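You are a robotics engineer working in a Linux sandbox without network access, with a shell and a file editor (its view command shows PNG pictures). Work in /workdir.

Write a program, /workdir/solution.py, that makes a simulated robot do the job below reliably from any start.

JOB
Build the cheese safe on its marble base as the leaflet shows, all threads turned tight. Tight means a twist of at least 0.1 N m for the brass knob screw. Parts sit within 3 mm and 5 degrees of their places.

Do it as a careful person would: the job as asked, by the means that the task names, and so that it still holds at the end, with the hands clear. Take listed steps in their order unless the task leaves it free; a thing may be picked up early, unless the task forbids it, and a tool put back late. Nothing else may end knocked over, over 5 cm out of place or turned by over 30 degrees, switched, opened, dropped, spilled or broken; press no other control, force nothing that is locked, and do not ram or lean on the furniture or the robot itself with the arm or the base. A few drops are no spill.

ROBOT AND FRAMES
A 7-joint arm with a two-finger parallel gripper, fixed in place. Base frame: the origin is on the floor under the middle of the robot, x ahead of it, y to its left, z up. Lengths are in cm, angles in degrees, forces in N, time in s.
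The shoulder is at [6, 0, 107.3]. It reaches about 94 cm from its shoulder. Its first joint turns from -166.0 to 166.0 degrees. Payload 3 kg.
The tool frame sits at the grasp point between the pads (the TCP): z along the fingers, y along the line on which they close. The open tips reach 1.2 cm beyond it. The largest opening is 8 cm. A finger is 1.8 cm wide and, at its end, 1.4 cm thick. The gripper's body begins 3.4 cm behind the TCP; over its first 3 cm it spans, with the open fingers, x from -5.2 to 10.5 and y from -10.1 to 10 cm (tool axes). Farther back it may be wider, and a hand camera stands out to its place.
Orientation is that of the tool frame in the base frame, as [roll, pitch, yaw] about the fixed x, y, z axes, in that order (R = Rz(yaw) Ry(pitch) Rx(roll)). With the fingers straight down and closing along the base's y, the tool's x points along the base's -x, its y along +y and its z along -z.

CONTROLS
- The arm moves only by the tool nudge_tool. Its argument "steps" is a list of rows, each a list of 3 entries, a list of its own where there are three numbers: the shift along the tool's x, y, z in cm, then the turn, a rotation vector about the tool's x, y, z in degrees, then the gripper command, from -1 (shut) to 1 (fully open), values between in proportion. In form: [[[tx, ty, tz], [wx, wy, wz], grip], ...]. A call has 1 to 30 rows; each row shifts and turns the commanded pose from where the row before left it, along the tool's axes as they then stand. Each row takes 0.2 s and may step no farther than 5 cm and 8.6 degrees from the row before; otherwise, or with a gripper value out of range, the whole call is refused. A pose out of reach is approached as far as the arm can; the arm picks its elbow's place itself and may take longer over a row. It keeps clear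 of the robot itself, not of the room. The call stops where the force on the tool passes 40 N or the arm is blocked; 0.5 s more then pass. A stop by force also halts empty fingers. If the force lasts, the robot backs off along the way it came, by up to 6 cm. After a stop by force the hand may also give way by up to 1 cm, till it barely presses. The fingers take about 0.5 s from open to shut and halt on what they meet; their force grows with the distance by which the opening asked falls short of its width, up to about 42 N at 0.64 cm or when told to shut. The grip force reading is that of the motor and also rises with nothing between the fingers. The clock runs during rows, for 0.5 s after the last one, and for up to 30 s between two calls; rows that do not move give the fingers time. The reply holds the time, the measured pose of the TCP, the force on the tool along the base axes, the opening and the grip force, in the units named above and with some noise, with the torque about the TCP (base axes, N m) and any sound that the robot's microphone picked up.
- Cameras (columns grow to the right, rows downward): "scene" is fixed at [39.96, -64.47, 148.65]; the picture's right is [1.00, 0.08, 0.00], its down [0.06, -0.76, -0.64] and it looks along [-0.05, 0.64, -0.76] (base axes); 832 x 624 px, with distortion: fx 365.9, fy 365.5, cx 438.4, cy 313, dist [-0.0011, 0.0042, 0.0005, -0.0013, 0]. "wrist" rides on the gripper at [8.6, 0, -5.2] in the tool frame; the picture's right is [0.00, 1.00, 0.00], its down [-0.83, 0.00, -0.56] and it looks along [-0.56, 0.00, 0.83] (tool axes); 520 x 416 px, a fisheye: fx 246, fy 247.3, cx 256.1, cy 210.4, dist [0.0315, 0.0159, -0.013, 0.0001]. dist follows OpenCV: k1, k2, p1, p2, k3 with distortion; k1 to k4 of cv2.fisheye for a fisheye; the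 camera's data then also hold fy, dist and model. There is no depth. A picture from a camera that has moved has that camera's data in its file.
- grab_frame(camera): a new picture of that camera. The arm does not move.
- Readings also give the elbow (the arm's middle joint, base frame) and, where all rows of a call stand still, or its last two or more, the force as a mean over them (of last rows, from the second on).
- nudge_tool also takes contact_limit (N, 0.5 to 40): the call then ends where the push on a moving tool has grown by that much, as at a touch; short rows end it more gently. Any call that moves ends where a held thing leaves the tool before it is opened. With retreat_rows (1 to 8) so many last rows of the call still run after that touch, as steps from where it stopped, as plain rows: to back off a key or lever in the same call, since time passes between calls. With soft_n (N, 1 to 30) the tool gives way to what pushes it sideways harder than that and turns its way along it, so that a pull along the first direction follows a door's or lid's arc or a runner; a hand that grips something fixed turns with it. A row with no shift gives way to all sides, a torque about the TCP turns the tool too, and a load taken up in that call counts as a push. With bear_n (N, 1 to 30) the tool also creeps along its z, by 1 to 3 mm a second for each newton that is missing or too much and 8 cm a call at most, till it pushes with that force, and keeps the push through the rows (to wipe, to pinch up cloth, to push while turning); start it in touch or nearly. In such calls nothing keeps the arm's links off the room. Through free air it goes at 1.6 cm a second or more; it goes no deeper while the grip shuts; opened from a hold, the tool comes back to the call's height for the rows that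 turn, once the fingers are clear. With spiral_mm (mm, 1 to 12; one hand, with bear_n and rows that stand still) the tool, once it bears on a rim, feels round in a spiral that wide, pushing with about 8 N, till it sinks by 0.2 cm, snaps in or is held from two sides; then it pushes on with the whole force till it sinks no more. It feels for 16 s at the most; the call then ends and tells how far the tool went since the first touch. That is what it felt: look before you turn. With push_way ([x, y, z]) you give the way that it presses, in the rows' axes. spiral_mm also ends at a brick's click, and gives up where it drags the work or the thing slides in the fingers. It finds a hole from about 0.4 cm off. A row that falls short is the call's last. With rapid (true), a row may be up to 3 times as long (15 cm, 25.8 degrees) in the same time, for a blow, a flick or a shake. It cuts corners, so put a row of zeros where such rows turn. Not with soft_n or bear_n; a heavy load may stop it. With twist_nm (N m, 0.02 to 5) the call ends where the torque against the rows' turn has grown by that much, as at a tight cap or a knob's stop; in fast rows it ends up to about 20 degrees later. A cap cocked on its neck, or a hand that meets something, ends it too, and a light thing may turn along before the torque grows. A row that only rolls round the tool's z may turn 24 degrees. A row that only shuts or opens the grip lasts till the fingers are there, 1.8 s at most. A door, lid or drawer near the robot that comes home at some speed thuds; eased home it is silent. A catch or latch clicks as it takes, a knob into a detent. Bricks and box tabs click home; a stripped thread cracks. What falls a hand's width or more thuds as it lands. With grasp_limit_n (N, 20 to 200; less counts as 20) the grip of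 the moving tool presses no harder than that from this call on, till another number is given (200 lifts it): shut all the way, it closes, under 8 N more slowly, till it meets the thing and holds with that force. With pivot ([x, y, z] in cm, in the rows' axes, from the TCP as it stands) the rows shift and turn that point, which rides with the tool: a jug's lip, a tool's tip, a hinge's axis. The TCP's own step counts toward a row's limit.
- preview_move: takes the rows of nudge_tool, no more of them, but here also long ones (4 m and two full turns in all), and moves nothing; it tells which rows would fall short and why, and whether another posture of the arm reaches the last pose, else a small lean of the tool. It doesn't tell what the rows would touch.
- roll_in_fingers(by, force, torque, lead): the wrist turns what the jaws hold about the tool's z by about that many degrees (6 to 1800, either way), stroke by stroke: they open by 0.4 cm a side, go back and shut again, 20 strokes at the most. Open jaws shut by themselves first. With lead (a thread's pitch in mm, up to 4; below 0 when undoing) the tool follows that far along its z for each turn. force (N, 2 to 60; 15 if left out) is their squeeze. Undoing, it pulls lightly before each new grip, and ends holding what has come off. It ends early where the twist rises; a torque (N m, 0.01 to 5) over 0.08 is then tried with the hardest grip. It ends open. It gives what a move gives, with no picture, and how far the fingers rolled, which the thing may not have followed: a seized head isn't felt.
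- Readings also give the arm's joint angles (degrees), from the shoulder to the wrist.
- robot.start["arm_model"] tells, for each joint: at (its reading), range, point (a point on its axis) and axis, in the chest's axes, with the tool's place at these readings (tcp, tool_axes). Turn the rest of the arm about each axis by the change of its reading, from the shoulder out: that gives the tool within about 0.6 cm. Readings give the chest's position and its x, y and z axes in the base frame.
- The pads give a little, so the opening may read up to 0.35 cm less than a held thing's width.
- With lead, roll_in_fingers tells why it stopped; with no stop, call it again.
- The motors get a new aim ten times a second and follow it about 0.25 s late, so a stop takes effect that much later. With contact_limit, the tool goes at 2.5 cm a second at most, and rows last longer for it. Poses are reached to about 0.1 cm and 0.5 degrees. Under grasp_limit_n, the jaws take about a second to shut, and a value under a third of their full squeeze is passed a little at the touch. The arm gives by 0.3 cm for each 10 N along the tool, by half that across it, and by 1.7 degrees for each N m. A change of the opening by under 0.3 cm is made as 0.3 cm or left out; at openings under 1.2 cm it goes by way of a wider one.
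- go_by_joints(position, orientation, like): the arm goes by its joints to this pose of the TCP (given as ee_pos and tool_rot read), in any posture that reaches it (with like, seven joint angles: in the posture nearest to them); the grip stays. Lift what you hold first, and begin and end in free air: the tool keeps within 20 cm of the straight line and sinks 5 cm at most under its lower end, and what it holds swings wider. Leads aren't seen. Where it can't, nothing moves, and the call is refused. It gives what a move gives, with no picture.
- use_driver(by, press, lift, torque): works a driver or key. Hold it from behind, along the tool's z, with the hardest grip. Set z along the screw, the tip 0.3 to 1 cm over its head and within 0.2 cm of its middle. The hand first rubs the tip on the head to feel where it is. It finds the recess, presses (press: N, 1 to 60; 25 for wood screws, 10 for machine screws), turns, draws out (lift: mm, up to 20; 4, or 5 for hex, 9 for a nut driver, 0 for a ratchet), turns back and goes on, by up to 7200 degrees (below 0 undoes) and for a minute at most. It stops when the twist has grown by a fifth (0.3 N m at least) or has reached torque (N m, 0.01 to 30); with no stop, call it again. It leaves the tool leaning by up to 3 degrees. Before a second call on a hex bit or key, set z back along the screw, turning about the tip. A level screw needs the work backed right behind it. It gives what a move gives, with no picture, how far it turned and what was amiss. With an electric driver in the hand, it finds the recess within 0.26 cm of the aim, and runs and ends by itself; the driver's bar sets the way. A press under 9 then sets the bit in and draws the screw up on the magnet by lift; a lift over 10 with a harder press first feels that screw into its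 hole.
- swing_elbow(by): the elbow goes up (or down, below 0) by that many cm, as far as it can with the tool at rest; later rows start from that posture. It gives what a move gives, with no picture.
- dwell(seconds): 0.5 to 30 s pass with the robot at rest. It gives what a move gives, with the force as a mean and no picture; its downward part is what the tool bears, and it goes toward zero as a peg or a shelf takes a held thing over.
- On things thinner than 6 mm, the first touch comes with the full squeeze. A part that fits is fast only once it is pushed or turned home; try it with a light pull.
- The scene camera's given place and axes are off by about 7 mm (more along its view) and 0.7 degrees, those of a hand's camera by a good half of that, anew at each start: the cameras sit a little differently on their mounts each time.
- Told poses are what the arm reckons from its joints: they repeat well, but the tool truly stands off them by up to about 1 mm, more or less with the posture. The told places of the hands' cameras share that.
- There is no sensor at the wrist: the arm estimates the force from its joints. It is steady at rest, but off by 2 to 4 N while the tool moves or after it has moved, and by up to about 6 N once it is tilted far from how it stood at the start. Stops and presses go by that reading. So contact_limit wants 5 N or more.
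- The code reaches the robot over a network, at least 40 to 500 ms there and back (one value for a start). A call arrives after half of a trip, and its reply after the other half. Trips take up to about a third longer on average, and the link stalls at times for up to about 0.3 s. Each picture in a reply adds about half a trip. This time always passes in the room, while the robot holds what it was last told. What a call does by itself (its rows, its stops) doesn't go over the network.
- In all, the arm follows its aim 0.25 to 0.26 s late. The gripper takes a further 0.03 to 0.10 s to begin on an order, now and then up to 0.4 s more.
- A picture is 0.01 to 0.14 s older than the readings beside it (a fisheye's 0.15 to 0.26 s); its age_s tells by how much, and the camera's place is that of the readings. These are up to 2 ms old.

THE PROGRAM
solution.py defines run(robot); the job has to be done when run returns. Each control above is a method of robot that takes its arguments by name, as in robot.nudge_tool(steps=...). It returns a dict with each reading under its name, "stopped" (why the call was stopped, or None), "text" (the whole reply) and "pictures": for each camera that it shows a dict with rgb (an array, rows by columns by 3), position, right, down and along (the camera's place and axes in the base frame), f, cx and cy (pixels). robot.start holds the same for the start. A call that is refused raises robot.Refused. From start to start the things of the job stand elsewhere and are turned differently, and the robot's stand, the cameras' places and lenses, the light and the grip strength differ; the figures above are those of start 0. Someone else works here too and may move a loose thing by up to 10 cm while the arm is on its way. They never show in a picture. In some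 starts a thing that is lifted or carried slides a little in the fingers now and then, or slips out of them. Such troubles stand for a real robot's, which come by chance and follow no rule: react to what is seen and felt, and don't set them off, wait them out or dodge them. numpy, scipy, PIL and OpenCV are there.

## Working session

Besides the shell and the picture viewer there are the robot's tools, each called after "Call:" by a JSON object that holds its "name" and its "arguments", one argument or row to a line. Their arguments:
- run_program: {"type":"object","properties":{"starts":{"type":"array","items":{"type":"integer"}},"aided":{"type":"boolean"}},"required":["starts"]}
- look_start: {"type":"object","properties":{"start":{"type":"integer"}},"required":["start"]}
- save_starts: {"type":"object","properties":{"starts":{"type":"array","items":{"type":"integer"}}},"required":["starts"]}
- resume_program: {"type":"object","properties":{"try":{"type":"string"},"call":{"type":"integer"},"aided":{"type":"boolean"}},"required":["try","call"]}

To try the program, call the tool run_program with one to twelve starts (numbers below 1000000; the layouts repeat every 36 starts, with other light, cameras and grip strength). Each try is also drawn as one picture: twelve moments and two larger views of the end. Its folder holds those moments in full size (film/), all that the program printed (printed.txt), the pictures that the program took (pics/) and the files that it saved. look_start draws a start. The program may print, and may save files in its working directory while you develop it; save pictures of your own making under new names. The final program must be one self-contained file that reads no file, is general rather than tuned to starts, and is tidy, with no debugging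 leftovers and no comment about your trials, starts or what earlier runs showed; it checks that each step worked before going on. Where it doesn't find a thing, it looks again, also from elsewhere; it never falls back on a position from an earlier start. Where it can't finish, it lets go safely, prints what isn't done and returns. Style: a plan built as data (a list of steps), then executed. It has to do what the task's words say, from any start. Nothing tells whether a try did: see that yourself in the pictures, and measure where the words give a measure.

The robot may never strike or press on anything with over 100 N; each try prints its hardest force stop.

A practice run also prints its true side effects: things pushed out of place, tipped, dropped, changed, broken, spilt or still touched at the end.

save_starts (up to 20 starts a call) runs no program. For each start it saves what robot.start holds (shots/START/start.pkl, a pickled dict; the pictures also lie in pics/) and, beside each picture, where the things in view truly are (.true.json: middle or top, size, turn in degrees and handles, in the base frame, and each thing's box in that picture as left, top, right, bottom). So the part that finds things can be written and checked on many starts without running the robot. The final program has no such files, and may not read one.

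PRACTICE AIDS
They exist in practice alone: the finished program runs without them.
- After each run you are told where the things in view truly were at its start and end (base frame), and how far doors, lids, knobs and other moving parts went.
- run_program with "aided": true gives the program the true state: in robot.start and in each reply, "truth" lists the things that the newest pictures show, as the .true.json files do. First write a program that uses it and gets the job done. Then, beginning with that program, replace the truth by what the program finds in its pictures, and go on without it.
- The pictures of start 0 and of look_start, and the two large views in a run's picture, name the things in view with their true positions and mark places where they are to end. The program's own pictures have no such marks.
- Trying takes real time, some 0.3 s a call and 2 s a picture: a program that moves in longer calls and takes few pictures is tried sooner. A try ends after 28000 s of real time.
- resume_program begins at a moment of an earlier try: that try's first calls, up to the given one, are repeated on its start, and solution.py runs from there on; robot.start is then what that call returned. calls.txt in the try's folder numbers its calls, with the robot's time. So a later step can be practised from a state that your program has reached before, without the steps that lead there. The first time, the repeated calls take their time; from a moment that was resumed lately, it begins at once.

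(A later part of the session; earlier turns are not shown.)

```bash
cd /workdir && cat src/g_bench.py
```

```text
# ------------------------------------------------------------------------------------- bench

CRUISE = 24.7           # the empty hand's height over the table, clear of all but the leaflet
HEADROOM, SIDEROOM = 3.0, 2.5
SURVEY = ([(48, a, 108, -8) for a in (55, 75, 95)] + [(68, a, 106, -15) for a in range(85, -16, -20)]
          + [(48, a, 108, -8) for a in (-25, -5, 15, 35)])      # distance, azimuth, height, tilt
CONTENTS = {"stand": [("post", (x, y, SEAT)) for x, y in PITS],
            "rack": [("panel", (x, y, SEAT)) for x, y in SLOTS],
            "block": [("screw", (0, -3, 3.2)), ("driver", (0, 3, 0.5))]}
LOOSE_HOLDERS = ("stand", "rack")       # what they hold may lean
LEANT_IN_PIT = grid(rx=(13, 0.5), ry=(13, 0.5))


class Thing:
    """Something on the table. One that is carried by another, or by the arm, is placed in that frame."""

    def __init__(self, kind, place=None, carrier=None):
        self.kind, self.shape, self.place, self.carrier = kind, SHAPES[kind], place, carrier
        self.lost = False       # its place is unknown
        self.fallen = False     # it may lie anyhow and on anything
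        self.hemmed_in = False  # the hand could not get at it
        self.misses = 0         # how often in a row the fingers have missed it
        self.colours = None     # how common each colour is on it
        self.home = None        # its seat in the holder that it was taken from
        self.slid = np.zeros(3)     # how far the hand has slid it

    @property
    def pose(self):
        return self.carrier.pose @ self.place if self.carrier else self.place

    @pose.setter
    def pose(self, pose):
        self.place = self.carrier.pose.inverse() @ pose if self.carrier else pose

    @property
    def ground(self):
        """What stands on the table for it: its holder, or itself."""
        return self.carrier if isinstance(self.carrier, Thing) else self

    def hand_to(self, carrier):
        pose, self.carrier = self.pose, carrier
        self.pose = pose


class Bench:
    """What is known of the table, and the ways to move over it and to look at it."""

    def __init__(self, arm):
        self.arm, self.things = arm, []
        self.table_z = self.table_tint = self.table = None
        self.memory = {}        # for a part, views of where it could fall

    def all(self, kind):
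        return [thing for thing in self.things if thing.kind == kind]

    def one(self, kind):
        return self.all(kind)[0]

    def load(self, carrier):
        return [thing for thing in self.things if thing.carrier is carrier]

    def roofed(self, thing):
        return any(part.kind == "roof" for part in self.load(thing))

    def standing(self, *exempt):
        """The things whose places are known, but for what the hand holds."""
        return [thing for thing in self.things
                if thing not in exempt and thing.carrier is not self.arm and not thing.lost]

    def surroundings(self, *exempt):
        """All standing things as one shape."""
        shape = Shape()
        for thing in self.standing(*exempt):
            shape.include(thing.shape, thing.pose)
        return shape

    def items(self, *exempt):
        return [(thing.shape, thing.pose) for thing in self.standing(*exempt)]

    def scene(self, *exempt):
        """The table and what stands on it, as (shape, pose)."""
        return [(TABLE, self.table)] + self.items(*exempt)

    def from_edge(self, point):
        """How far inside the table's outline a point lies."""
        return (TABLE_HALF - np.abs(self.table.inverse()(point)[:2])).min()

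    def table_gap(self, points):
        return -TABLE.depths(self.table.inverse()(points)).max()

    def free_spots(self, part):
        """Places on the table with room around them, the handiest first."""
        spots = spots_in_reach(50, self.table_z)
        rooms = cKDTree(self.surroundings(part).cloud[:, :2]).query(spots[:, :2])[0]
        merits = np.array([min(room, 12, 1.5 * self.from_edge(spot)) - 0.04 * norm(spot - part.pose.p)
                           - 0.5 * max(0.0, norm(spot - SHOULDER) - 80) for spot, room in zip(spots, rooms)])
        merits[rooms < np.abs(part.shape.cloud[:, :2]).max() * 1.42 + 1] = -99
        for _ in range(5):
            spot = spots[merits.argmax()]
            merits[np.linalg.norm(spots - spot, axis=1) < 7] -= 50
            yield spot

    # Moving

    def way_to(self, goal, low):
        """Stations that lead over everything to above the goal.

        A held part is carried low, to keep a fall short. The empty hand cruises, or if low keeps the goal's height.
        """
        arm, shares = self.arm, np.linspace(0, 1, 40)[:, None]
        relief = Relief(self.items(), self.table_z).widened(SIDEROOM)
        start, end = arm.stations_to(goal)
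        line = start + shares * (end - start)
        least = np.maximum(line[:, 2], self.table_z + CRUISE)
        if self.load(arm) or low:
            least = np.r_[np.full(len(line) - 1, low * end[2]), end[2]]
        body = np.vstack([hand_cloud(arm.width)] + [held.place(held.shape.cloud) for held in self.load(arm)])
        bodies = np.array([body @ pose_at(station).R.T for station in line])
        across = unit(np.cross(Z, end[:3] - start[:3]))

        def bent(first, second):
            way = line.copy()
            way[:, :3] += 3 * shares * (1 - shares) * ((1 - shares) * first + shares * second) * across
            needed = way[:, 2] + HEADROOM - relief.gap(bodies + way[:, None, :3])
            way[:, 2] = ndimage.grey_closing(np.maximum(needed, least), 5)
            return way

        def risk(way):
            falls = way[:, 2] + bodies[..., 2].min(1) - self.table_z
            exposure = 1 + 0.25 * falls + 2 * (relief.at(way) > self.table_z + 0.5) + [
                0.7 * max(0.0, 8 + 0.6 * fall - self.from_edge(p)) + max(0.0, norm(p - SHOULDER) - 82)
                for p, fall in zip(way[:, :3], falls)]
            return np.linalg.norm(np.diff(way[:, :3], axis=0, prepend=[start[:3]]), axis=1) @ exposure

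        bends = product(range(-24, 25, 12), repeat=2)
        way = min((bent(*bend) for bend in bends), key=risk) if self.load(arm) else bent(0, 0)
        tall = self.surroundings().cloud
        tall = tall[tall[:, 2] > self.table_z + 10]
        for station in way:
            station[2] += next((extra for extra in range(0, 12, 2) if clearance(
                within_reach(pose_at(station).raised(extra)), arm.width, tall) > 1.5), 12)
        stairs = np.repeat(way, 2, axis=0)
        stairs[1:-1, 2] = np.repeat(np.maximum(way[1:, 2], way[:-1, 2]), 2)
        return [start, *stairs]

    def fly(self, goal, low=False):
        """Goes over everything to above the goal, as near as the arm reaches at that height."""
        arm, loaded = self.arm, bool(self.load(self.arm))
        spare = min(1.2, max(0.3, min(spare_reach(arm.aim), spare_reach(goal))))
        path = [within_reach(pose, spare) for pose in through(self.way_to(goal, low), 2 if loaded else 3.5)]
        arm.go(path)
        arm.raise_elbow()
        if arm.aim.gap(path[-1])[0] > 0.3 or arm.aim.gap(path[-1])[1] > 1:
            arm.move(path[-1])

    def look_from(self, tool, low=False):
        self.fly(tool, low)
        return self.arm.picture()

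    # Measuring

    def outline_of(self, thing):
        """The shape of a thing with all that sits in it."""
        shape = Shape().include(thing.shape, Pose())
        for part in self.load(thing):
            shape.include(part.shape, part.place)
        if thing.kind in LOOSE_HOLDERS:
            shape.rows = thing.shape.rows
        if self.roofed(thing):
            shape.rows = shape.rows[shape.rows[:, 2] > ROOF_SEAT + 1]
            shape.walls = [(z[z > KNOB_SEAT], radius[z > KNOB_SEAT], slope[z > KNOB_SEAT], *rest)
                           for z, radius, slope, *rest in shape.walls]
        return shape

    def blockers(self, thing, tool, near):
        """What may hide a thing near a point from the camera."""
        return [(other.shape, tool @ other.place if other.carrier is self.arm else other.pose)
                for other in self.things if thing not in (other, other.carrier) and not other.lost
                and (other.carrier is self.arm or norm(other.pose.p - near) < 35)]

    def fit(self, thing, views, spread, pose=None, **options):
        """Fits a thing, with all that sits in it, to the pictures."""
        shape, pose = self.outline_of(thing), pose or thing.pose
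        for view in views:
            view.blockers = self.blockers(thing, view.tool, pose.p)
        fit = fit_pose(views, shape, pose, spread, **options)
        dbg_fit(thing.kind, views, shape, pose, fit)
        return fit

    def confirm(self, thing, view, doubt=0.3):
        """Whether a thing that stands on the table is about where it was; its place is refined if so."""
        if thing.fallen:
            view.blockers = self.blockers(thing, view.tool, thing.pose.p)
            fit = fit_fallen([view], thing.kind, thing.pose, doubt=0.15)
            return fit.quality > 0.3 or fit.count < 20 or thing.kind == "screw"     # too small to tell
        spin, least = 0 if thing.kind in SPINLESS else 3 * doubt, 0.72 if thing.kind in LOOSE_HOLDERS else 0.58
        fit = self.fit(thing, [view], (doubt, doubt, 0.04, 0, 0, spin), moves=SLID_ON_TABLE,
                       enough=least + (0.16 if doubt > 0.25 else 0.02))
        if fit.quality < least or fit.count < 20:
            return False
        thing.pose = Pose.upright([*fit.pose.p[:2], self.table_z], fit.pose.yaw)
        return True

    def fit_lean(self, post, views):
        """Measures how a post leans in its pit."""
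        fit = self.fit(post, views, (0.08, 0.08, 0.03, 0.7, 0.7, 1), frame=post.pose.raised(0.7), moves=LEANT_IN_PIT,
                       enough=0.8)
        if fit.quality > 0.6:
            post.pose = fit.pose

    def mend_grooves(self, post, views):
        """Corrects which way an upright post's grooves are thought to face; tells whether that was needed."""
        for view in views:
            view.blockers = self.blockers(post, view.tool, post.pose.p)
        if post.pose.lean > 90:
            post.pose = turned_about_middle(post.shape, post.pose, UPSIDE_DOWN)
        yaw = turn_by_grooves(views, post.pose)
        dbg("grooves", yaw)
        post.pose = post.pose @ Pose(R=turn(yaw * Z))
        return yaw != 0

    # Finding

    def survey(self, turned=0.0):
        """Pictures of the whole table, from high up."""
        arm, views = self.arm, []
        for distance, angle, height, tilt in SURVEY:
            angle += turned
            tool = Pose(around(distance, angle, height), pointing(angle, tilt))
            if self.table_z is None:
                start, end = arm.stations_to(tool)
                arm.go(through([start, np.r_[start[:2], end[2], start[3:]], end], 3.5))
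            else:
                self.fly(tool)
            views.append(arm.picture())
        return views

    def chart(self, views, centre=None, half=None):
        low, high = ((-20, -65), (105, 105)) if centre is None else (centre[:2] - half, centre[:2] + half)
        for view in views:
            view.camera = view.tool @ self.arm.mount
            view.blockers = [(held.shape, view.tool @ held.place) for held in self.load(self.arm)]
        return Chart(views, self.table_tint, self.table_z, low, high)

    def find_table(self, chart):
        """Fits the table's outline to the views from over it, in which its sides are hidden."""
        def fit(pose):
            views = [view for view in chart.views if (np.abs(pose.inverse()(view.camera.p)[:2]) < TABLE_HALF).all()]
            return fit_pose(views, TABLE, pose, (1, 1, 0, 0, 0, 1), reaches=(9, 7, 5, 4, 3, 2, 1.5))

        best = max(map(fit, chart.table_poses()), key=Fit.support)
        dbg("table", best.quality, best.pose.p, best.pose.yaw)
        if best.quality < 0.5:
            raise Trouble("the table's edges were not found")
        self.table = best.pose

    def find(self, thing, chart, yaws=None, rough=False):
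        """Looks for a thing in the chart and checks the likeliest places by their edges."""
        period, least, looks = LOOKS[thing.kind]
        if self.roofed(thing):
            looks = [(material, ROOF_SEAT + height, *rest) for material, height, *rest in LOOKS["roof"][2]]
        distances = np.linalg.norm(chart.places - SHOULDER[:2], axis=-1)
        allowed = (distances > 28) & (distances < 108)
        if self.table:
            allowed &= chart.within(self.table(TABLE.cloud))
        for other in self.standing(thing) if thing.lost else ():
            if other.carrier is None:
                allowed &= ~chart.within(other.pose(other.shape.cloud))
        spread = (0.5, 0.5, 1.5 * rough, 3 * (thing.kind == "leaflet"), 0, 3 * (thing.kind not in SPINLESS))
        reaches = (10, 8, 6, 4, 3, 2) if rough or thing.kind == "leaflet" else (4, 3, 2, 1.5)
        found = []
        for score, pose in chart.candidates(looks, yaws or range(0, period or 1, 6), allowed, 3):
            if score > least and not (found and found[0][0] > score + 1):
                views = sorted(chart.views, key=lambda v: norm(v.camera.p - pose.p) - 99 * v.shows(pose.p[None])[0])
                fit = self.fit(thing, views[:1 if rough else 4], spread, pose, reaches=reaches,
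                               moves=SLID_ON_TABLE, enough=0.74)
                if fit.quality > 0.55:
                    found.append((score + fit.quality, fit.pose))
        if found:
            thing.pose, thing.lost = max(found, key=by_first)[1], False
        dbg("find", thing.kind, [(round(float(f[0]), 2), f[1].p) for f in found])
        return bool(found)

    def discover(self, kind, chart, **options):
        """Adds a thing, with what it holds, if the chart shows it."""
        thing = Thing(kind, Pose())
        group = [thing] + [Thing(part, Pose(at), thing) for part, at in CONTENTS.get(kind, [])]
        thing.lost = True
        self.things += group
        if not self.find(thing, chart, range(-150, 30, 4) if kind == "leaflet" else None, **options):
            del self.things[-len(group):]
        return not thing.lost

    def find_again(self, thing):
        """Looks for a thing that is no longer where it was: nearby first, then everywhere."""
        dbg("find again", thing.kind)
        if thing.fallen:
            return self.trace(thing)
        was, facing = thing.pose, azimuth(thing.pose.p)
        yaws = None if thing.kind in SPINLESS else list(was.yaw + np.arange(-45, 46, 5))
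        views = [self.look_from(Pose(was.p + 32 * Z + 9 * toward(facing + side), pointing(facing + yaw, -8)))
                 for side, yaw in ((120, 0), (0, -20), (-120, 0))]
        if not (self.find(thing, self.chart(views, was.p, 28), yaws) or
                self.find(thing, self.chart(self.survey()), yaws)):
            raise Trouble(f"the {thing.kind} was not found again")

    # Tracing a fallen part

    def learn_colours(self, part, views):
        """Notes a part's colours, to know it again. Of beech, only the lit faces differ from the table."""
        scene, bins = self.scene(part) + [(FALLEN_SHAPES[part.kind], part.pose)], []
        for view in views:
            indices = render(view, scene, -0.08)[1]
            bins.append(colour_bins(view, indices == 0, part.kind)[indices == len(scene) - 1])
        bins = np.sort(np.concatenate(bins))
        if part.kind == "screw":        # it is so small that it blurs into what it lies on
            bins = np.concatenate([faded(bins, share) for share in (1, 1, 0.8, 0.6)])
        part.colours = palette(bins[int(0.7 * len(bins)):] if part.kind in BEECH else bins, 1.5)

    def guesses(self, part, views, low, high, count, hunch=None):
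        """How a part may lie in a box, as (colour score, edge fit) for the three likeliest spots and for a hunch."""
        shape, scene, found = FALLEN_SHAPES[part.kind], self.scene(part), []
        clues = Clues(views, scene, part)
        for score, ways in sorted(map(clues.settle, clues.spots(low, high, count)), key=lambda entry: -entry[0]):
            middle = ways[-1][0](shape.middle)
            if len(found) < 4 and all(norm(middle - fit.pose(shape.middle)) > 1.0 for _, fit in found):
                near = sorted(views, key=lambda view: norm(view.camera.p - middle))[:5]
                for view in near:
                    view.blockers = scene[1:]
                ways += [(hunch, False)] if hunch and not found else []
                fits = [clues.fit_lookalikes(near, *way) for way in ways]
                found.append((score, max(fits, key=clues.merit)))
                dbg("guess", part.kind, (score, found[-1][1].quality), found[-1][1].count, found[-1][1].pose(shape.middle), found[-1][1].pose.lean, tuple(fit.quality for fit in fits), tuple(round(fit.pose.lean) for fit in fits))
        dbg_guess(self, part, views, low, high, count, hunch)
        return found

    def views_round(self, point, low=False):
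        facing = azimuth(point)
        return [self.look_from(Pose(point - 3 * toward(facing + yaw), pointing(facing + yaw)), low)
                for yaw in ((-65, 45, 155) if low else (195, 120, 45, -30, -105))]

    def examine(self, part, far_views=()):
        """Looks closely at a fallen part from all round, from over its full length; tells whether it is there."""
        shape = FALLEN_SHAPES[part.kind]
        middle, size = part.pose(shape.middle), np.ptp(shape.cloud, axis=0).max()
        over = np.r_[middle[:2], part.pose(shape.cloud)[:, 2].min() + min(size, 13) + 4]
        views = self.views_round(over, low=True) + [view for view in far_views if not view.earlier]
        found = self.guesses(part, views, middle - size / 3 - 1, middle + size / 3 + 1, 2, part.pose)
        dbg_truth(part.kind)
        merits = [(score + fit.quality - 0.8 if part.kind == "screw" else fit.support(chance_for(part.kind) + 0.07), fit)
                  for score, fit in found]
        merit, fit = max(merits, key=by_first, default=(0, None))
        if merit <= 0:
            return False
        part.pose = fit.pose
        if part.kind == "post" and abs(part.pose.R[2, 2]) > 0.96:
            self.mend_grooves(part, views)
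        for post in self.load(self.one("stand")):
            if norm(post.pose.p - middle) < 14:
                self.fit_lean(post, views[:3])
        return True

    def memorise(self, part, points):
        """Takes pictures round some points, against which a tiny part will stand out if it falls there."""
        self.arm.grip(OPEN)
        self.memory[part] = [view for point in points for view in self.views_round(point)]
        for view in self.memory[part]:
            view.image[render(view, [(part.shape, part.pose)], 0.4)[1] == 0] = np.nan

    def look_again(self, earlier):
        view = self.look_from(earlier.tool)
        view.earlier = earlier
        return view

    def trace(self, part):
        """Finds a part however it lies: near where it was last known to be, or else anywhere on the table."""
        self.arm.grip(OPEN)
        fell = np.r_[part.pose.p[:2], self.table_z + 0.3]
        part.carrier, part.place, part.lost, part.fallen = None, Pose(fell), True, True
        views = [self.look_again(view) for view in self.memory.get(part, [])] or self.views_round(fell)
        corners = self.table(TABLE.cloud)[:, :2]
        dbg("TRACE", part.kind, fell); dbg_truth(part.kind)

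        def merit(score, fit):
            return score + (0 if part in self.memory else fit.quality - 0.005 * norm(fit.pose.p - fell))

        for wide in (False, True):
            low, high = (corners.min(0), corners.max(0)) if wide else (fell[:2] - 22, fell[:2] + 22)
            views += self.survey() if wide and part not in self.memory else []
            found = self.guesses(part, views, [*low, fell[2]], [*high, fell[2] + 19], 9)
            for score, fit in sorted(found, key=lambda entry: -merit(*entry)):
                if norm(fit.pose.p - SHOULDER) < 100 and (score > 0.2 or part not in self.memory):
                    part.place, part.lost = fit.pose, False
                    if self.examine(part, sorted(views, key=lambda view: norm(view.camera.p - fit.pose.p))[:3]):
                        return
                    part.place, part.lost = Pose(fell), True
        raise Trouble(f"the {part.kind} was not found again")

    # Calibrating

    def calibrate(self):
        """Finds the camera's true mount and the hand's lean from views of the base, and the table's height by touch."""
        arm, base = self.arm, self.one("base")
        facing, start, views = azimuth(base.pose.p), base.pose, []
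        for yaw, tilt, ahead in ((0, 20, -12), (-80, 0, 0), (0, -25, 6), (90, 0, 0), (170, 0, 0)):
            views.append(self.look_from(Pose(start.p + ahead * toward(facing + yaw), pointing(facing + yaw, tilt))))

        def placed(x, view):
            return start.varied([*x[6:9], 0, 0, x[9]]), skewed(view.tool, x[10:]) @ arm.told_mount.varied(x)

        def solve(x, doubt):
            sightings = [(view, base.shape, lambda x, view=view: placed(x, view)) for view in views]
            fit = fit_edges(sightings, [0.5] * 3 + [0.7] * 3 + [1, 1, doubt, 2, 0.2, 0.2], (4, 3, 2, 1.5, 1.5), x)
            dbg("calibration", fit.x, fit.quality, start.p)
            return fit, placed(fit.x, views[0])[0]

        marks = np.array([(x, y, SLAB) for x, y in CORNERS] + [ROD_TOP * Z])
        wide = grid(x=(2.4, 0.3), y=(2.4, 0.3), z=(2, 0.5), rz=(2, 2))
        seen = [view.project(self.fit(base, [view], (1, 1, 1, 1, 1, 2), moves=wide).pose(marks)) for view in views]

        def misses(x):
            return np.concatenate([x] + [(view.project(placed(x, view)[0](marks), placed(x, view)[1]) - uv).ravel()
                                         for view, uv in zip(views, seen)])

        fit, pose = solve(least_squares(misses, np.zeros(12), loss="soft_l1").x, 1.5)
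        if fit.quality < 0.75:
            return False
        arm.grip(0)
        on_rod = Pose(pose.p + (ROD_TOP + TIP) * Z, pointing(facing + 170))
        arm.creep(on_rod.raised(1.5))
        missed = arm.feel(on_rod.raised(-1.0), pace=0.1)
        touched = arm.pose.p[2] - ROD_TOP - TIP
        arm.move(arm.aim.raised(3))
        arm.grip(OPEN)
        if missed:
            return False
        start = pose.raised(touched - pose.p[2])
        fit, base.pose = solve(np.r_[fit.x[:6], np.zeros(4), fit.x[10:]], 0.03)
        self.table_z, arm.mount, arm.skew = base.pose.p[2], arm.told_mount.varied(fit.x), fit.x[10:]
        arm.aim = skewed(arm.aim, arm.skew)
        return True
```

```bash
cd /workdir && cat src/f_arm.py && cat dev/force.py dev/f2.py dev/sum.py dev/ev.sh
```

```text
# --------------------------------------------------------------------------------------- arm

SHOULDER = np.array([6.0, 0.0, 107.3])
UPPER_ARM, FOREARM, HAND_LONG, WRIST_OFFSET, LINK_RADIUS = 32.65, 39.25, 20.7, 8.8, 5.8
DOWN = np.diag([-1.0, 1.0, -1.0])
OPEN, TIP, FINGER_HALF = 8.0, 1.2, 0.9
HAND_BOXES = np.array([[(-2.4, -10.4, -10), (2.4, 10.4, -3.4)],      # palm
                       [(0, -1.5, -10), (10.5, 1.5, -4.8)],          # camera
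                       [(-5.3, -3.0, -10), (0, 3.0, -4.5)],          # its counterpart
                       [(-3.7, -10.2, -16), (3.7, 0, -10)]])         # the lug on the flange


class Trouble(Exception):
    """A step did not go as planned."""


def azimuth(p):
    return heading(p - SHOULDER)


def around(distance, angle, z):
    """The point at that distance and azimuth from the shoulder, and at that height."""
    return SHOULDER * (1, 1, 0) + distance * toward(angle) + z * Z


def pointing(yaw, tilt=0.0):
    """Fingers down with the camera behind the given heading, then tipped toward that heading."""
    return turn(yaw * Z) @ DOWN @ turn(-tilt * Y)


def hand_yaw(R):
    return heading(-(swing(R[:, 2], -Z) @ R)[:, 0])


def tilt_of(tool):
    return angle_between(tool.R[:, 2], -Z)


def wrist_of(tool):
    """Where the wrist joint sits for a pose of the tool."""
    along = tool.R[:, 2]
    back = tool.p - HAND_LONG * along
    out = back - SHOULDER
    return back - WRIST_OFFSET * unit(out - along * (out @ along))


def elbow_of(wrist):
    """Where the elbow sits when it is at its highest."""
    span, out = min(norm(wrist - SHOULDER), UPPER_ARM + FOREARM), unit(wrist - SHOULDER)
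    ahead = (span ** 2 + UPPER_ARM ** 2 - FOREARM ** 2) / (2 * span)
    return SHOULDER + ahead * out + np.sqrt(max(UPPER_ARM ** 2 - ahead ** 2, 0)) * unit(Z - out[2] * out)


def spare_reach(tool):
    return UPPER_ARM + FOREARM - norm(wrist_of(tool) - SHOULDER)


def lack_of_reach(points):
    """By how much the farthest of the points is too far for a hand that points straight down."""
    return 0.4 - min(spare_reach(Pose(point, DOWN)) for point in points)


def spare_bend(tool):
    """How far the wrist is from bending over backward, as it does where the fingers point away from the robot."""
    outward, sideways, _ = turn(-azimuth(tool.p) * Z) @ tool.R[:, 2]
    return 60 * max(min(0.78, norm((tool.p - SHOULDER)[:2]) / 62) - outward, abs(sideways) - 0.75 * outward)


def wrist_roll(tool):
    """The hand's heading relative to the arm, unwrapped about the middle of the last joint's range."""
    return wrap(hand_yaw(tool.R) - azimuth(tool.p) - 45) + 45


def spare_roll(tool):
    return 164 - abs(wrist_roll(tool) - 45) - 0.6 * max(0.0, tilt_of(tool) - 15)


def within_reach(tool, spare=1.2):
    """The pose, drawn toward the robot as far as the arm's length asks."""
    for _ in range(3):
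        tool = tool.shifted(-max(0.0, spare - spare_reach(tool)) * toward(azimuth(tool.p)))
    return tool


def finger_boxes(opening):
    inner = opening / 2
    return np.array([[(-half, a, low), (half, b, high)]
                     for half, thick, low, high in ((FINGER_HALF, 1.4, -TIP, TIP), (1.1, 2.7, -3.4, -TIP))
                     for a, b in ((inner, inner + thick), (-inner - thick, -inner))])


def cloud_of(boxes):
    shape = Shape()
    for low, high in boxes:
        shape.block(low, high)
    return shape.cloud


BODY_CLOUD = cloud_of(HAND_BOXES)


@cache
def finger_cloud(opening):
    return cloud_of(finger_boxes(opening))


def hand_cloud(opening):
    return np.vstack([BODY_CLOUD, finger_cloud(opening)])


def clearance(tool, opening, cloud):
    """How far the hand and the forearm stay from the points. The fingers' gap counts fourfold."""
    cloud = cloud[np.abs(cloud[:, :2] - tool.p[:2]).max(1) < 35]
    if not len(cloud):
        return 20.0
    local = tool.inverse()(cloud)

    def gap(beyond):
        return (np.linalg.norm(np.maximum(beyond, 0), axis=1) + np.minimum(beyond.max(1), 0)).min(initial=20)

    close = local[np.abs(local).max(1) < 9]
    gaps = [gap(np.maximum(low - local, local - high)) for low, high in HAND_BOXES]
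    gaps += [4 * gap(np.maximum(low - close, close - high)) for low, high in finger_boxes(opening)]
    gaps.append(gap(np.c_[np.hypot(local[:, 0], local[:, 1]) - 5.3, np.abs(local[:, 2] + 18.5) - 8.7]))

    wrist = wrist_of(tool)
    elbow = elbow_of(wrist)
    fork = wrist + 7.5 * unit(np.cross(wrist - elbow, tool.R[:, 2]))
    for a, b in ((wrist, elbow), (fork, elbow), (wrist, fork)):
        share = np.clip((cloud - a) @ (b - a) / norm(b - a) ** 2, 0, 1)
        gaps.append(np.linalg.norm(cloud - a - share[:, None] * (b - a), axis=1).min() - LINK_RADIUS)
    return min(gaps)


def eased(length, pace, first, last):
    """Shares of a way, in steps that grow from first to pace and shrink again to last."""
    rising, falling = [], []
    while sum(rising) + sum(falling) < length or not falling:
        up, down = min(pace, first * 1.8 ** len(rising)), min(pace, last * 1.8 ** len(falling))
        if down <= up or not falling:
            falling.append(down)
        else:
            rising.append(up)
    steps = np.array(rising + falling[::-1])
    return np.cumsum(steps) / steps.sum()


def station_of(pose):
    """A pose of the tool as numbers that can be blended: its place, its heading and its tilt."""
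    yaw = hand_yaw(pose.R)
    return np.r_[pose.p, yaw, turn_of(pointing(yaw).T @ pose.R)]


def pose_at(station):
    return Pose(station[:3], pointing(station[3]) @ turn(station[4:]))


def through(stations, pace):
    """Poses along the way through the stations, at most a pace apart, with a soft start and end."""
    legs = np.diff(stations, axis=0)
    turns = np.abs(legs[:, 3]) + np.linalg.norm(legs[:, 4:], axis=1)
    marks = np.r_[0, np.cumsum(np.maximum(np.linalg.norm(legs[:, :3], axis=1), turns * pace / 7.5) + 1e-6)]
    stops = marks[-1] * eased(marks[-1], pace, min(0.7, pace), min(0.3, pace))
    return [pose_at(station) for station in np.array([np.interp(stops, marks, c) for c in np.transpose(stations)]).T]


def straight(start, end, pace):
    a, b = station_of(start), station_of(end)
    b[3] = a[3] + wrap(b[3] - a[3])
    return through([a, b], pace)


def skewed(tool, skew):
    """A pose of the tool with the small lean, about the arm's line and across it, that its joints do not tell."""
    return Pose(tool.p, turn(turn(azimuth(tool.p) * Z) @ np.r_[skew, 0]) @ tool.R)


class Arm:
    """The robot's controls in terms of poses."""

    def __init__(self, robot):
        self.robot, self.opening, self.last_view, self.skew = robot, OPEN, None, np.zeros(2)
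        self.note(robot.start)
        self.told_mount = self.mount = self.pose.inverse() @ told_camera(robot.start["pictures"]["wrist"])

    def note(self, reply, aim=None, pressing=False):
        """Takes over a reply. The aim is the commanded pose, which the arm follows in small jumps."""
        told = Pose(reply["ee_pos"], Rotation.from_euler("xyz", reply["tool_rot"], degrees=True).as_matrix())
        self.pose = skewed(told, self.skew)
        self.width, self.stopped = reply["width"], reply["stopped"]
        self.last_joint, self.elbow = reply["joint angles"][6], reply["elbow"]
        if aim is None or self.stopped:
            self.aim = self.pose
        elif pressing:
            self.aim = aim
        else:
            self.aim = Pose(self.pose.p + np.clip(aim.p - self.pose.p, -0.08, 0.08),
                            turn(np.clip(turn_of(aim.R @ self.pose.R.T), -0.33, 0.33)) @ self.pose.R)
        dbg_reply(reply)

    def follow(self, path, pressing=False, opening=None, **options):
        """Goes through the poses and then rests, with a new opening if one is given; tells whether it got there."""
        poses, grips = [self.aim, *path], [self.opening] * len(path)
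        self.opening = self.opening if opening is None else float(np.clip(opening, 0, OPEN))
        poses, grips = poses + [poses[-1]] * 3, grips + [self.opening] * 3
        for i in range(0, len(grips), 30):
            batch = poses[i:i + 31]
            told = [skewed(pose, -self.skew) for pose in batch]
            steps = [a.inverse() @ b for a, b in zip(told, told[1:])]
            rows = [[s.p.tolist(), turn_of(s.R).tolist(), 2 * grip / OPEN - 1] for s, grip in zip(steps, grips[i:])]
            self.note(self.robot.nudge_tool(steps=rows, **options), batch[-1], pressing)
            if "left the tool" in (self.stopped or ""):
                raise Trouble("it slipped out of the fingers")
            if self.stopped:
                return False
        return True

    def go(self, path, **options):
        """A move that expects to meet nothing."""
        if not self.follow(path, **options):
            raise Trouble(f"the arm was stopped ({self.stopped})")

    def move(self, goal, pace=2.0):
        self.go(straight(self.aim, goal, pace))

    def creep(self, goal, limit=9.0):
        """A slow move among things that expects to meet nothing."""
        spare = min(1.2, spare_reach(self.aim), spare_reach(goal))
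        self.go([within_reach(pose, spare) for pose in straight(self.aim, goal, 1.5)], contact_limit=limit)

    def feel(self, goal, limit=6.0, pace=0.2):
        """A slow straight move that ends at a touch; tells whether it got to the goal."""
        return self.follow(straight(self.aim, goal, pace), pressing=True, contact_limit=limit)

    def feel_round(self, force):
        """Bears down on what the tool touches, and feels in a spiral for where it sinks in."""
        self.follow([], bear_n=force, spiral_mm=5, push_way=(-self.pose.R[2]).tolist())

    def stations_to(self, goal):
        """The present station and the goal's, turned the way round that the last joint can go."""
        a, b = station_of(self.aim), station_of(goal)
        rolled = wrap(wrist_roll(self.aim) + self.last_joint) - self.last_joint
        b[3] = a[3] + wrist_roll(goal) + azimuth(goal.p) - rolled - azimuth(self.aim.p)
        return a, b

    def raise_elbow(self):
        """Brings the elbow back up if it has swivelled aside."""
        sag = elbow_of(wrist_of(self.pose))[2] - self.elbow[2]
        if sag > 4 and tilt_of(self.pose) < 30:
            dbg("elbow", sag)
            self.note(self.robot.swing_elbow(by=sag), self.aim)

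    def lift(self, by, limit=15.0):
        self.creep(within_reach(self.aim.raised(by), 0.3), limit)

    def grip(self, opening):
        self.follow([], True, opening)

    def picture(self):
        picture = self.robot.grab_frame(camera="wrist")["pictures"]["wrist"]
        self.pose = skewed(Pose(self.pose.p, told_camera(picture).R @ self.told_mount.R.T), self.skew)
        self.last_view = View(picture, self.pose, self.width, self.mount)
        return self.last_view

# forced drops for testing the recovery: FORCE = {kind: [numbers of the carries of that kind that are dropped]}
_follow,_pick=Arm.follow,Hands.pick; _LEFT=[None]; _CARRIES={}; _RNG=[None]
def _pick2(self,part,seats):
    _LEFT[0]=None; grip=self.arm.grip; n=_CARRIES[part.kind]=_CARRIES.get(part.kind,0)+1
    if _RNG[0] is None: _RNG[0]=np.random.default_rng(int(abs(self.arm.mount.p.sum())*1e6)+SEED)
    if n in FORCE.get(part.kind,()):
        _LEFT[0]=max(.8,_RNG[0].uniform(-.1,1.05)*(norm((seats[0].pose().p-part.pose.p)[:2])+seats[0].pose(seats[0].mouth).p[2]-part.pose.p[2]+6)); _LEFT[0]=AFTER.get(part.kind,_LEFT[0]); dbg('WILL DROP after',_LEFT[0])
    _pick(self,part,seats)
def _follow2(self,path,*a,**k):
    job=_JOB[0]
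    if _LEFT[0] is not None and job.hands.held and len(path):
        d=np.cumsum([norm(b.p-a.p) for a,b in zip([self.aim,*path],path)]); n=int((d<_LEFT[0]).sum()); _LEFT[0]-=d[-1]
        if n<len(path):
            _LEFT[0]=None; _follow(self,path[:n+1],False,self.width+.9); dbg('FORCED DROP',job.hands.held.kind,job.hands.held.pose.p); self.follow([],True)
            raise Trouble('it slipped out of the fingers (forced)')
    return _follow(self,path,*a,**k)
Arm.follow,Hands.pick=_follow2,_pick2; SEED=0; AFTER={}

CAP[0]=1300; TRIES[0]=12; FORCE={}
_run0=run
def run(robot):
    rng=np.random.default_rng(int(abs(sum(robot.start['pictures']['wrist']['position']))*1e4)+SEED)
    for k in rng.choice(['post','panel','sleeve','shelf'],1,p=[.4,.4,.1,.1]).tolist()+rng.choice(['roof','knob','driver','screw'],2,replace=False,p=[.35,.3,.25,.1]).tolist():
        FORCE[k]=[int(rng.integers(1,5)) if k in('post','panel') else 1]
    dbg('FORCE',FORCE); _run0(robot)
"""sum.py RUN [-v]: anomalies in the traces of a run"""
import glob,sys,re
for d in sorted(glob.glob(f'/workdir/runs/{sys.argv[1]}*')):
    out=[]; step=''; low={}; stuck={}
    for l in open(d+'/trace.txt'):
        l=re.sub(' +',' ',l.strip()); w=l.split(' ')
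        if w[0]=='STEP': step=' '.join(w[1:-4]); call=w[-3]
        elif w[0]=='fit' and w[2]=='fallen' or 'stops so far' in l and 'stopped in' not in l: pass
        elif w[0]=='fit':
            m=re.search(r'fit (\d+) (\w+ )?(\w+) \[.*?\] q([\d.]+) n(\d+) \[(.*?)\]',l); q=float(m[4]); x=[float(a) for a in m[6].split()]
            if not step.startswith(('find','see how')) and (q<.55 or max(map(abs,x[:3]))>.3 or max(map(abs,x[3:]))>1.5): out.append(f'[{step}] fit{m[1]} {m[2] or ""}{m[3]} q{q} n{m[5]} {x} '+(l[l.index(" T "):] if " T " in l else ''))
        elif w[0]=='stuck': stuck[step]=stuck.get(step,0)+1
        elif w[0]=='grasp' and 'none' not in l:
            e=[float(a) for a in re.findall(r'[-\d.]+',l[l.index('('):])][:1]
            if min(e)<.2 or float(w[5])>15: out.append(l)
        elif w[0]=='down':
            if not -.45<float(w[-1])<.2: out.append(f'[{step}] '+l)
        elif w[0]=='.':
            m=re.search(r'\] [\d.]+ (\S.*)',l)
            if m and 'changed by as much' not in m[1] and not re.match('fingers rolled|the twist',m[1]) and '[' not in m[1][:3]: out.append(f'[{step}] call {w[1]}: {m[1][:170]}')
        elif w[0] in('view','width','calibration','END') or (w[0]=='find' and w[1]!='again' and step.startswith('find')): pass
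        elif l.startswith('panel top') and abs(float(w[2]))<.15 or l.startswith('screw top') and abs(float(w[2])-.42)<.1: pass
        else: out.append(f'[{step}] '+l[:170])
    print('==',d.split('/')[-1],'last:',step,call,'stuck',stuck)
    n=40 if '-v' in sys.argv else 8
    for o in (out if len(out)<=n else out[:n//2]+['...']+out[-n//2:]): print('   ',o)
#!/bin/bash
# events of a run
grep -v '^  \. \|^   view\|^   fit\|^elbow\|^TRUTH .* \[\]$' runs/$1/trace.txt | awk '/^guess/{n++; if(n>1) next; sub(/\) \(.*/,""); } !/^guess/{n=0} {print}' | cut -c1-${2:-110}
```

```bash
cd /workdir && cat src/a_geometry.py src/b_shapes.py src/c_parts.py
```

```text
"""Builds the cheese safe on its marble base.

Parts are found in the wrist camera's pictures and measured by fitting their edges. The camera's
mount is calibrated on the base first. Lengths are in cm, angles in degrees, forces in N.
"""
from copy import copy
from functools import cache
from heapq import heappop, heappush
from itertools import count, islice, product
from operator import itemgetter
from typing import NamedTuple

import cv2
import numpy as np
from scipy import ndimage
from scipy.optimize import least_squares
from scipy.spatial import cKDTree
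from scipy.spatial.transform import Rotation

# ---------------------------------------------------------------------------------- geometry

X, Y, Z = np.eye(3)
by_first = itemgetter(0)


def turn(vector):
    """The rotation matrix of a rotation vector."""
    return Rotation.from_rotvec(np.asarray(vector, float), degrees=True).as_matrix()


def turn_of(matrix):
    """The rotation vector of a rotation matrix."""
    return Rotation.from_matrix(matrix).as_rotvec(degrees=True)


def unit(v):
    v = np.asarray(v, float)
    return v / (np.linalg.norm(v, axis=-1, keepdims=True) + 1e-12)


def norm(v):
    return float(np.linalg.norm(v))


def wrap(angle, period=360.0):
    return (angle + period / 2) % period - period / 2


def heading(v):
    return float(np.degrees(np.arctan2(v[1], v[0])))


def toward(angle):
    return turn(angle * Z) @ X


def angle_between(a, b):
    return float(np.degrees(np.arctan2(norm(np.cross(a, b)), np.dot(a, b))))


def swing(a, b):
    """The smallest rotation that takes direction a to direction b."""
    return turn(unit(np.cross(a, b)) * angle_between(a, b))


class Pose:
    """A place and an orientation."""

    def __init__(self, p=(0, 0, 0), R=None):
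        self.p = np.array(p, float)
        self.R = np.eye(3) if R is None else np.array(R, float)

    @staticmethod
    def upright(p, yaw=0.0):
        return Pose(p, turn(yaw * Z))

    def __matmul__(self, other):
        return Pose(self.p + self.R @ other.p, self.R @ other.R)

    def __call__(self, points):
        return np.asarray(points, float) @ self.R.T + self.p

    def inverse(self):
        return Pose(-self.R.T @ self.p, self.R.T)

    def shifted(self, by):
        return Pose(self.p + by, self.R)

    def raised(self, by):
        return self.shifted(by * Z)

    def varied(self, x):
        """Shifted by x[:3] and turned by x[3:], both in its own axes."""
        return self @ Pose(x[:3], turn(x[3:6]))

    def gap(self, other):
        """The distance and the angle to another pose."""
        return norm(self.p - other.p), norm(turn_of(self.R.T @ other.R))

    @property
    def yaw(self):
        return heading(self.R[:, 0])

    @property
    def lean(self):
        return angle_between(self.R[:, 2], Z)


# ------------------------------------------------------------------------------------ shapes

# What tells an edge's inside from its outside, as weights on the picture's red, green and blue.
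ANY, DARK, GREEN, WHITE, BLUE = np.array([[0, 0, 0], [-0.58, -0.58, -0.58], [-1.6, 1.6, 0],
                                          [-0.2, 0.2, 1.0], [-1.0, -0.2, 1.2]])


class Shape:
    """A part as points on its edges and as convex solids that hide what lies behind them."""

    def __init__(self):
        self.rows = np.zeros((0, 12))   # point, tangent, inward direction, contrast
        self.walls = []                 # round walls: their outlines depend on the viewpoint
        self.solids = []                # each as (plane normals, plane offsets)
        self.cloud = np.zeros((0, 3))   # points all over its surface, for keeping clear of it

    def add(self, points, tangents, inward, contrast):
        columns = np.broadcast_arrays(points, tangents, inward, contrast)
        self.rows = np.vstack([self.rows, np.hstack(columns)])
        return self

    def line(self, a, b, step, inward=Z, contrast=ANY):
        a, b = np.array(a, float), np.array(b, float)
        n = max(1, round(norm(b - a) / step))
        share = (np.arange(n)[:, None] + 1.0) / (n + 1)
        return self.add(a + share * (b - a), unit(b - a), inward, contrast)

    def outline(self, corners, z, step, contrast=ANY):
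        """A level polygon, given anticlockwise."""
        points = np.array([(x, y, z) for x, y in corners])
        for a, b in zip(points, np.roll(points, -1, 0)):
            self.line(a, b, step, np.cross(Z, unit(b - a)), contrast)
        return self

    def ring(self, radius, z, count, contrast=ANY, centre=(0, 0)):
        angles = 2 * np.pi * (np.arange(count) + 0.5) / count
        out = np.c_[np.cos(angles), np.sin(angles), np.zeros(count)]
        return self.add(radius * out + (*centre, z), np.cross(Z, out), -out, contrast)

    def block(self, low, high):
        self.solids.append((np.vstack([np.eye(3), -np.eye(3)]), np.r_[high, -np.array(low)]))
        ticks = [np.linspace(a, b, min(int((b - a) / 1.5) + 2, 21)) for a, b in zip(low, high)]
        points = np.stack(np.meshgrid(*ticks), -1).reshape(-1, 3)
        self.cloud = np.vstack([self.cloud, points[((points == low) | (points == high)).any(1)]])
        return self

    def drum(self, radius, low, high):
        normals = np.array([toward(a) for a in range(0, 360, 18)] + [Z, -Z])
        self.solids.append((normals, np.r_[np.full(20, radius * 0.985), high, -low]))
        rim = radius * normals[:20:1 if radius > 2 else 2]
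        self.cloud = np.vstack([self.cloud] + [rim + z * Z for z in np.linspace(
            low, high, int((high - low) / 1.5) + 2)])
        return self

    def include(self, other, pose):
        """Takes in another shape; its round walls count only where they share this one's axis."""
        rows = other.rows
        self.add(pose(rows[:, :3]), rows[:, 3:6] @ pose.R.T, rows[:, 6:9] @ pose.R.T, rows[:, 9:])
        if norm(pose.p[:2]) < 0.2 and pose.lean < 3:
            self.walls += [(z + pose.p[2], *rest) for z, *rest in other.walls]
        self.solids += [(n @ pose.R.T, d + n @ pose.R.T @ pose.p) for n, d in other.solids]
        self.cloud = np.vstack([self.cloud, pose(other.cloud)])
        return self

    def wall(self, profile, step, contrast=ANY, oval=1.0):
        """The outline of a round wall through (height, radius) pairs; oval scales it along y."""
        heights, radii = np.array(profile, float).T
        z = np.arange(heights[0] + step / 2, heights[-1], step)
        radius = np.interp(z, heights, radii)
        slope = (np.interp(z + 0.02, heights, radii) - np.interp(z - 0.02, heights, radii)) / 0.04
        self.walls.append((z, radius, slope, contrast, oval))
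        return self

    def edges(self, eye):
        """The edge rows as seen from a point in the shape's own frame."""
        rows = [self.rows]
        distance, facing = max(np.hypot(eye[0], eye[1]), 1e-6), unit(eye * (1, 1, 0))
        for z, radius, slope, contrast, oval in self.walls:
            cos = (radius + slope * (eye[2] - z)) / distance
            keep = np.abs(cos) < 0.9
            cos, sin = cos[keep, None], np.sqrt(1 - cos[keep, None] ** 2)
            for side in (1, -1):
                out = cos * facing + side * sin * np.cross(Z, facing)
                rows.append(np.hstack([out * (1, oval, 0) * radius[keep, None] + z[keep, None] * Z,
                                       unit(Z + slope[keep, None] * out), -out,
                                       np.broadcast_to(contrast, out.shape)]))
        return np.vstack(rows)

    def entries(self, eye, points, margin):
        """At what share of the way to each point a ray enters the solids, grown by the margin; 1 if never."""
        first = np.ones(len(points))
        for normals, offsets in self.solids:
            room = offsets + margin - normals @ eye
            rate = (points - eye) @ normals.T
            at = room / np.where(np.abs(rate) < 1e-9, 1e-9, rate)
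            enters = np.where(rate < -1e-9, at, 0).max(1)
            leaves = np.where(rate >= -1e-9, at, 1).min(1)
            first = np.where(enters < leaves, np.minimum(first, enters), first)
        return first

    def hides(self, eye, points, margin):
        return self.entries(eye, points, margin) < 1

    def depths(self, points):
        """About how far inside the solids the points are; below zero outside."""
        return np.max([(offsets - points @ normals.T).min(1) for normals, offsets in self.solids], 0)

    @property
    def middle(self):
        return (self.cloud.min(0) + self.cloud.max(0)) / 2


class Relief:
    """The heights of some (shape, pose) items over a floor, as a map."""

    STEP, CORNER, SIZE = 0.25, np.array([-50, -75]), 760

    def __init__(self, items, floor):
        self.heights = np.full((self.SIZE, self.SIZE), floor, np.float32)
        for shape, pose in items:
            corners, back = self.cells(pose(shape.cloud)), pose.inverse()
            i, j = np.mgrid[tuple(slice(c.min(), c.max() + 1) for c in corners)].reshape(2, -1)
            feet = np.c_[self.CORNER + self.STEP * np.c_[i, j], np.zeros(len(i))]
            tops = 1e6 * (1 - shape.entries(back(feet.mean(0) + 1e6 * Z), back(feet), 0))
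            self.heights[i, j] = np.maximum(self.heights[i, j], tops)

    def cells(self, points):
        cells = np.clip((points[..., :2] - self.CORNER) / self.STEP + 0.5, 0, self.SIZE - 1).astype(int)
        return cells[..., 0], cells[..., 1]

    def widened(self, by):
        """With everything wider by so much on each side, or narrower if it is below zero."""
        relief, size = copy(self), 2 * round(abs(by) / self.STEP) + 1
        disc = cv2.getStructuringElement(cv2.MORPH_ELLIPSE, (size, size))
        relief.heights = (cv2.dilate if by > 0 else cv2.erode)(self.heights, disc)
        return relief

    def at(self, points):
        return self.heights[self.cells(points)]

    def gap(self, points):
        """How far a body of points is over the relief."""
        return (points[..., 2] - self.at(points)).min(-1)


def rectangle(length, width, x=0.0, y=0.0):
    return [(x + i * length / 2, y + j * width / 2) for i, j in ((1, 1), (-1, 1), (-1, -1), (1, -1))]


# ------------------------------------------------------------------------------------- parts
# Each part's frame has its origin at the middle of its foot.

SLAB, ROD_TOP, SOCKET, SOCKET_FLOOR = 2.2, 16.15, 7.0, 0.8
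SLEEVE_HIGH, SHELF_HIGH, POST_HIGH, PANEL_HIGH = 4.2, 2.2, 12.0, 9.9
ROOF_PLATE, ROOF_HIGH, KNOB_HIGH, SCREW_HIGH, BLOCK_HIGH = 1.2, 2.8, 2.0, 1.7, 4.5
PANEL_LONG, BAR, DRIVER_LONG, OVAL = 12.9, 1.4, 20.6, 0.94
RACK_HIGH, SEAT, SHANK, LEAFLET_SLOPE = 2.6, 0.8, 1.3, 63.0
ROOF_SEAT, KNOB_SEAT = 12.2, 15.0
KNOB_TOP, POST_TOP = KNOB_SEAT + KNOB_HIGH, SOCKET_FLOOR + POST_HIGH
TABLE_HALF = np.array([65.0, 36.0])
SPINLESS, BEECH = ("sleeve", "shelf", "knob", "screw"), ("sleeve", "shelf", "post")
CORNERS, PITS = rectangle(2 * SOCKET, 2 * SOCKET), rectangle(6, 6)
SLOTS = [(0, y) for y in (-6, -2, 2, 6)]


def base_shape():
    shape = Shape().outline(rectangle(18.38, 18.38), SLAB, 0.6, WHITE)
    for x, y in CORNERS:
        shape.outline(rectangle(2.26, 2.26, x, y), SLAB, 0.3, DARK)
    shape.wall([(SLAB + 2, 0.67), (ROD_TOP - 0.3, 0.67)], 0.5)
    return shape.block((-9.2, -9.2, 0), (9.2, 9.2, SLAB)).drum(0.68, SLAB, ROD_TOP)


def sleeve_shape():
    shape = Shape().ring(0.74, SLEEVE_HIGH - 0.1, 24, DARK).ring(1.2, SLEEVE_HIGH, 24)
    shape.ring(0.74, 0, 24, DARK).ring(1.2, 0, 24).wall([(0, 1.2), (SLEEVE_HIGH, 1.2)], 0.3)
    return shape.drum(1.2, 0, SLEEVE_HIGH - 0.1)


def shelf_shape():
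    shape = Shape().ring(5.4, 0.6, 60).ring(1.4, SHELF_HIGH, 24).ring(0.73, SHELF_HIGH, 20, DARK)
    return shape.drum(5.4, 0, 0.6).drum(1.4, 0.6, SHELF_HIGH)


def post_shape():
    """Its grooves face along x and y."""
    a, g, d = 1.1, 0.36, 0.5
    section = [(a, a), (g, a), (g, d), (-g, d), (-g, a), (-a, a), (-a, -a), (a, -a),
               (a, -g), (d, -g), (d, g), (a, g)]
    shape = Shape().outline(section, POST_HIGH, 0.2).outline(section, 0, 0.25)
    for x, y in section:
        if max(abs(x), abs(y)) == a:
            shape.line((x, y, 0), (x, y, POST_HIGH), 0.7, -unit([x, y, 0]))
    for low, high in (((-a, -a), (d, d)), ((-a, -a), (a, -g)), ((-a, -a), (-g, a)), ((g, g), (a, a))):
        shape.block((*low, 0), (*high, POST_HIGH))
    return shape


def panel_shape():
    """It is long along x and thin along y."""
    shape = Shape().outline(rectangle(PANEL_LONG, 0.6), PANEL_HIGH, 0.45, GREEN)
    for x, y in rectangle(PANEL_LONG, 0.6):
        shape.line((x, y, 2), (x, y, PANEL_HIGH), 0.9, -np.sign(x) * X)
    return shape.block((-PANEL_LONG / 2, -0.3, 0), (PANEL_LONG / 2, 0.3, PANEL_HIGH))


def roof_shape():
    shape = Shape().outline(rectangle(18, 18), ROOF_PLATE, 0.6)
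    shape.ring(2.2, ROOF_HIGH, 32).ring(0.75, ROOF_HIGH, 24, DARK)
    return shape.block((-9, -9, 0), (9, 9, ROOF_PLATE)).drum(2.2, ROOF_PLATE, ROOF_HIGH)


def knob_shape():
    shape = Shape().ring(0.32, KNOB_HIGH, 16, DARK).ring(1.7, KNOB_HIGH - 0.3, 36).ring(1.4, KNOB_HIGH, 24)
    shape.ring(0.75, 0, 24, DARK).ring(1.68, 0, 24).wall([(0, 1.7), (KNOB_HIGH - 0.3, 1.7)], 0.3, WHITE)
    return shape.drum(1.7, 0, KNOB_HIGH - 0.3).drum(1.4, 0, KNOB_HIGH)


def screw_shape():
    shape = Shape().ring(0.5, SCREW_HIGH - 0.1, 20)
    return shape.drum(0.5, SHANK, SCREW_HIGH - 0.1).drum(0.25, 0, SHANK)


def shank_shape():
    """What shows of the screw while the fingers cover its head."""
    shape = Shape().wall([(0.15, 0.29), (1.05, 0.29)], 0.1).ring(0.28, 0.12, 16).ring(0.5, SHANK, 24)
    return shape.drum(0.28, 0.12, SHANK).drum(0.5, SHANK, SCREW_HIGH - 0.1)


def panel_rim_shape():
    """What shows of a panel that is seen edge on, from over its end toward x."""
    shape, a, t = Shape(), PANEL_LONG / 2, 0.3
    for side in (1, -1):
        shape.line((-a, side * t, PANEL_HIGH), (a, side * t, PANEL_HIGH), 0.9, -side * Y, GREEN)
        shape.line((a, side * t, 0), (a, side * t, PANEL_HIGH), 0.9, -side * Y, GREEN)
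    for x, z, inward, contrast in ((a, 0, Z, GREEN), (a, PANEL_HIGH, -X, ANY), (-a, PANEL_HIGH, X, GREEN)):
        shape.line((x, -0.2, z), (x, 0.2, z), 0.03, inward, contrast)
    return shape.block((-a, -t, 0), (a, t, PANEL_HIGH))


def panel_frame_shape():
    """A panel's four bars, from any side."""
    shape, flat = Shape(), Pose(PANEL_HIGH / 2 * Z, turn(90 * X))
    for z in (-0.3, 0.3):
        shape.outline(rectangle(PANEL_LONG, PANEL_HIGH), z, 0.9, GREEN)
        shape.outline(rectangle(PANEL_LONG - 2 * BAR, PANEL_HIGH - 2 * BAR)[::-1], z, 0.9, GREEN)
    half = np.array([PANEL_LONG / 2, PANEL_HIGH / 2, 0.3])
    for axis in (X, Y):
        inset = (2 * half - BAR) * axis
        shape.block(-half + inset, half).block(-half, half - inset)
    return Shape().include(shape, flat)


def whole_screw_shape():
    return shank_shape().ring(0.5, SCREW_HIGH - 0.1, 20)


def holder_shape(length, width, height):
    shape = Shape().outline(rectangle(length, width), height, 0.4)
    return shape.block((-length / 2, -width / 2, 0), (length / 2, width / 2, height))


def driver_shape():
    """Its origin is its tip. Its handle has flats toward x and y, and is wider along x."""
    shape = Shape().wall([(13.9, 1.5), (14.7, 1.58), (15.5, 1.62), (19.3, 1.63)], 0.4, oval=OVAL)
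    shape.wall([(10.8, 1.32), (11.8, 1.27)], 0.3, BLUE, OVAL).wall([(0.8, 0.28), (8, 0.28)], 0.6)
    for z, half_x, half_y in ((10.65, 1.2, 1.11), (12.93, 1.32, 1.22)):
        for out, half in ((X, half_x), (-X, half_x), (Y, half_y), (-Y, half_y)):
            side = np.cross(Z, out)
            shape.line(half * (out - 0.4 * side) + z * Z, half * (out + 0.4 * side) + z * Z, 0.15, -out)
    shape.drum(0.27, 0, 10.6).drum(1.1, 10.65, 14).drum(1.4, 14.5, DRIVER_LONG)
    shape.cloud = np.vstack([shape.cloud, Shape().drum(1.6, 14.5, 20).cloud])
    return shape


def leaflet_shape():
    """Its origin is the middle of its lower edge, and it leans back along y."""
    up = turn(LEAFLET_SLOPE * X) @ Y
    shape = Shape().line(-21 * X, 21 * X, 1.0, up, WHITE)
    for x in (-21, 21):
        shape.line(x * X, x * X + 29.7 * up, 1.0, -np.sign(x) * X, WHITE)
    return shape.include(Shape().block((-21, 0, -0.2), (21, 29.7, 0)), Pose(R=turn(LEAFLET_SLOPE * X)))


SHAPES = {"leaflet": leaflet_shape(), "base": base_shape(), "sleeve": sleeve_shape(), "shelf": shelf_shape(),
          "post": post_shape(), "panel": panel_shape(), "roof": roof_shape(), "knob": knob_shape(),
          "screw": screw_shape(), "stand": holder_shape(11, 11, 2.2),
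          "rack": holder_shape(15, 16, 2.6), "block": holder_shape(6, 11, BLOCK_HIGH),
          "driver": driver_shape()}

TABLE = Shape().outline(rectangle(*2 * TABLE_HALF), 0, 1.5).block((*-TABLE_HALF - 0.2, -9), (*TABLE_HALF + 0.2, 0))
HELD_SHAPES = {**SHAPES, "screw": shank_shape(), "panel": panel_rim_shape()}
FALLEN_SHAPES = {**SHAPES, "screw": whole_screw_shape(), "panel": panel_frame_shape()}
```

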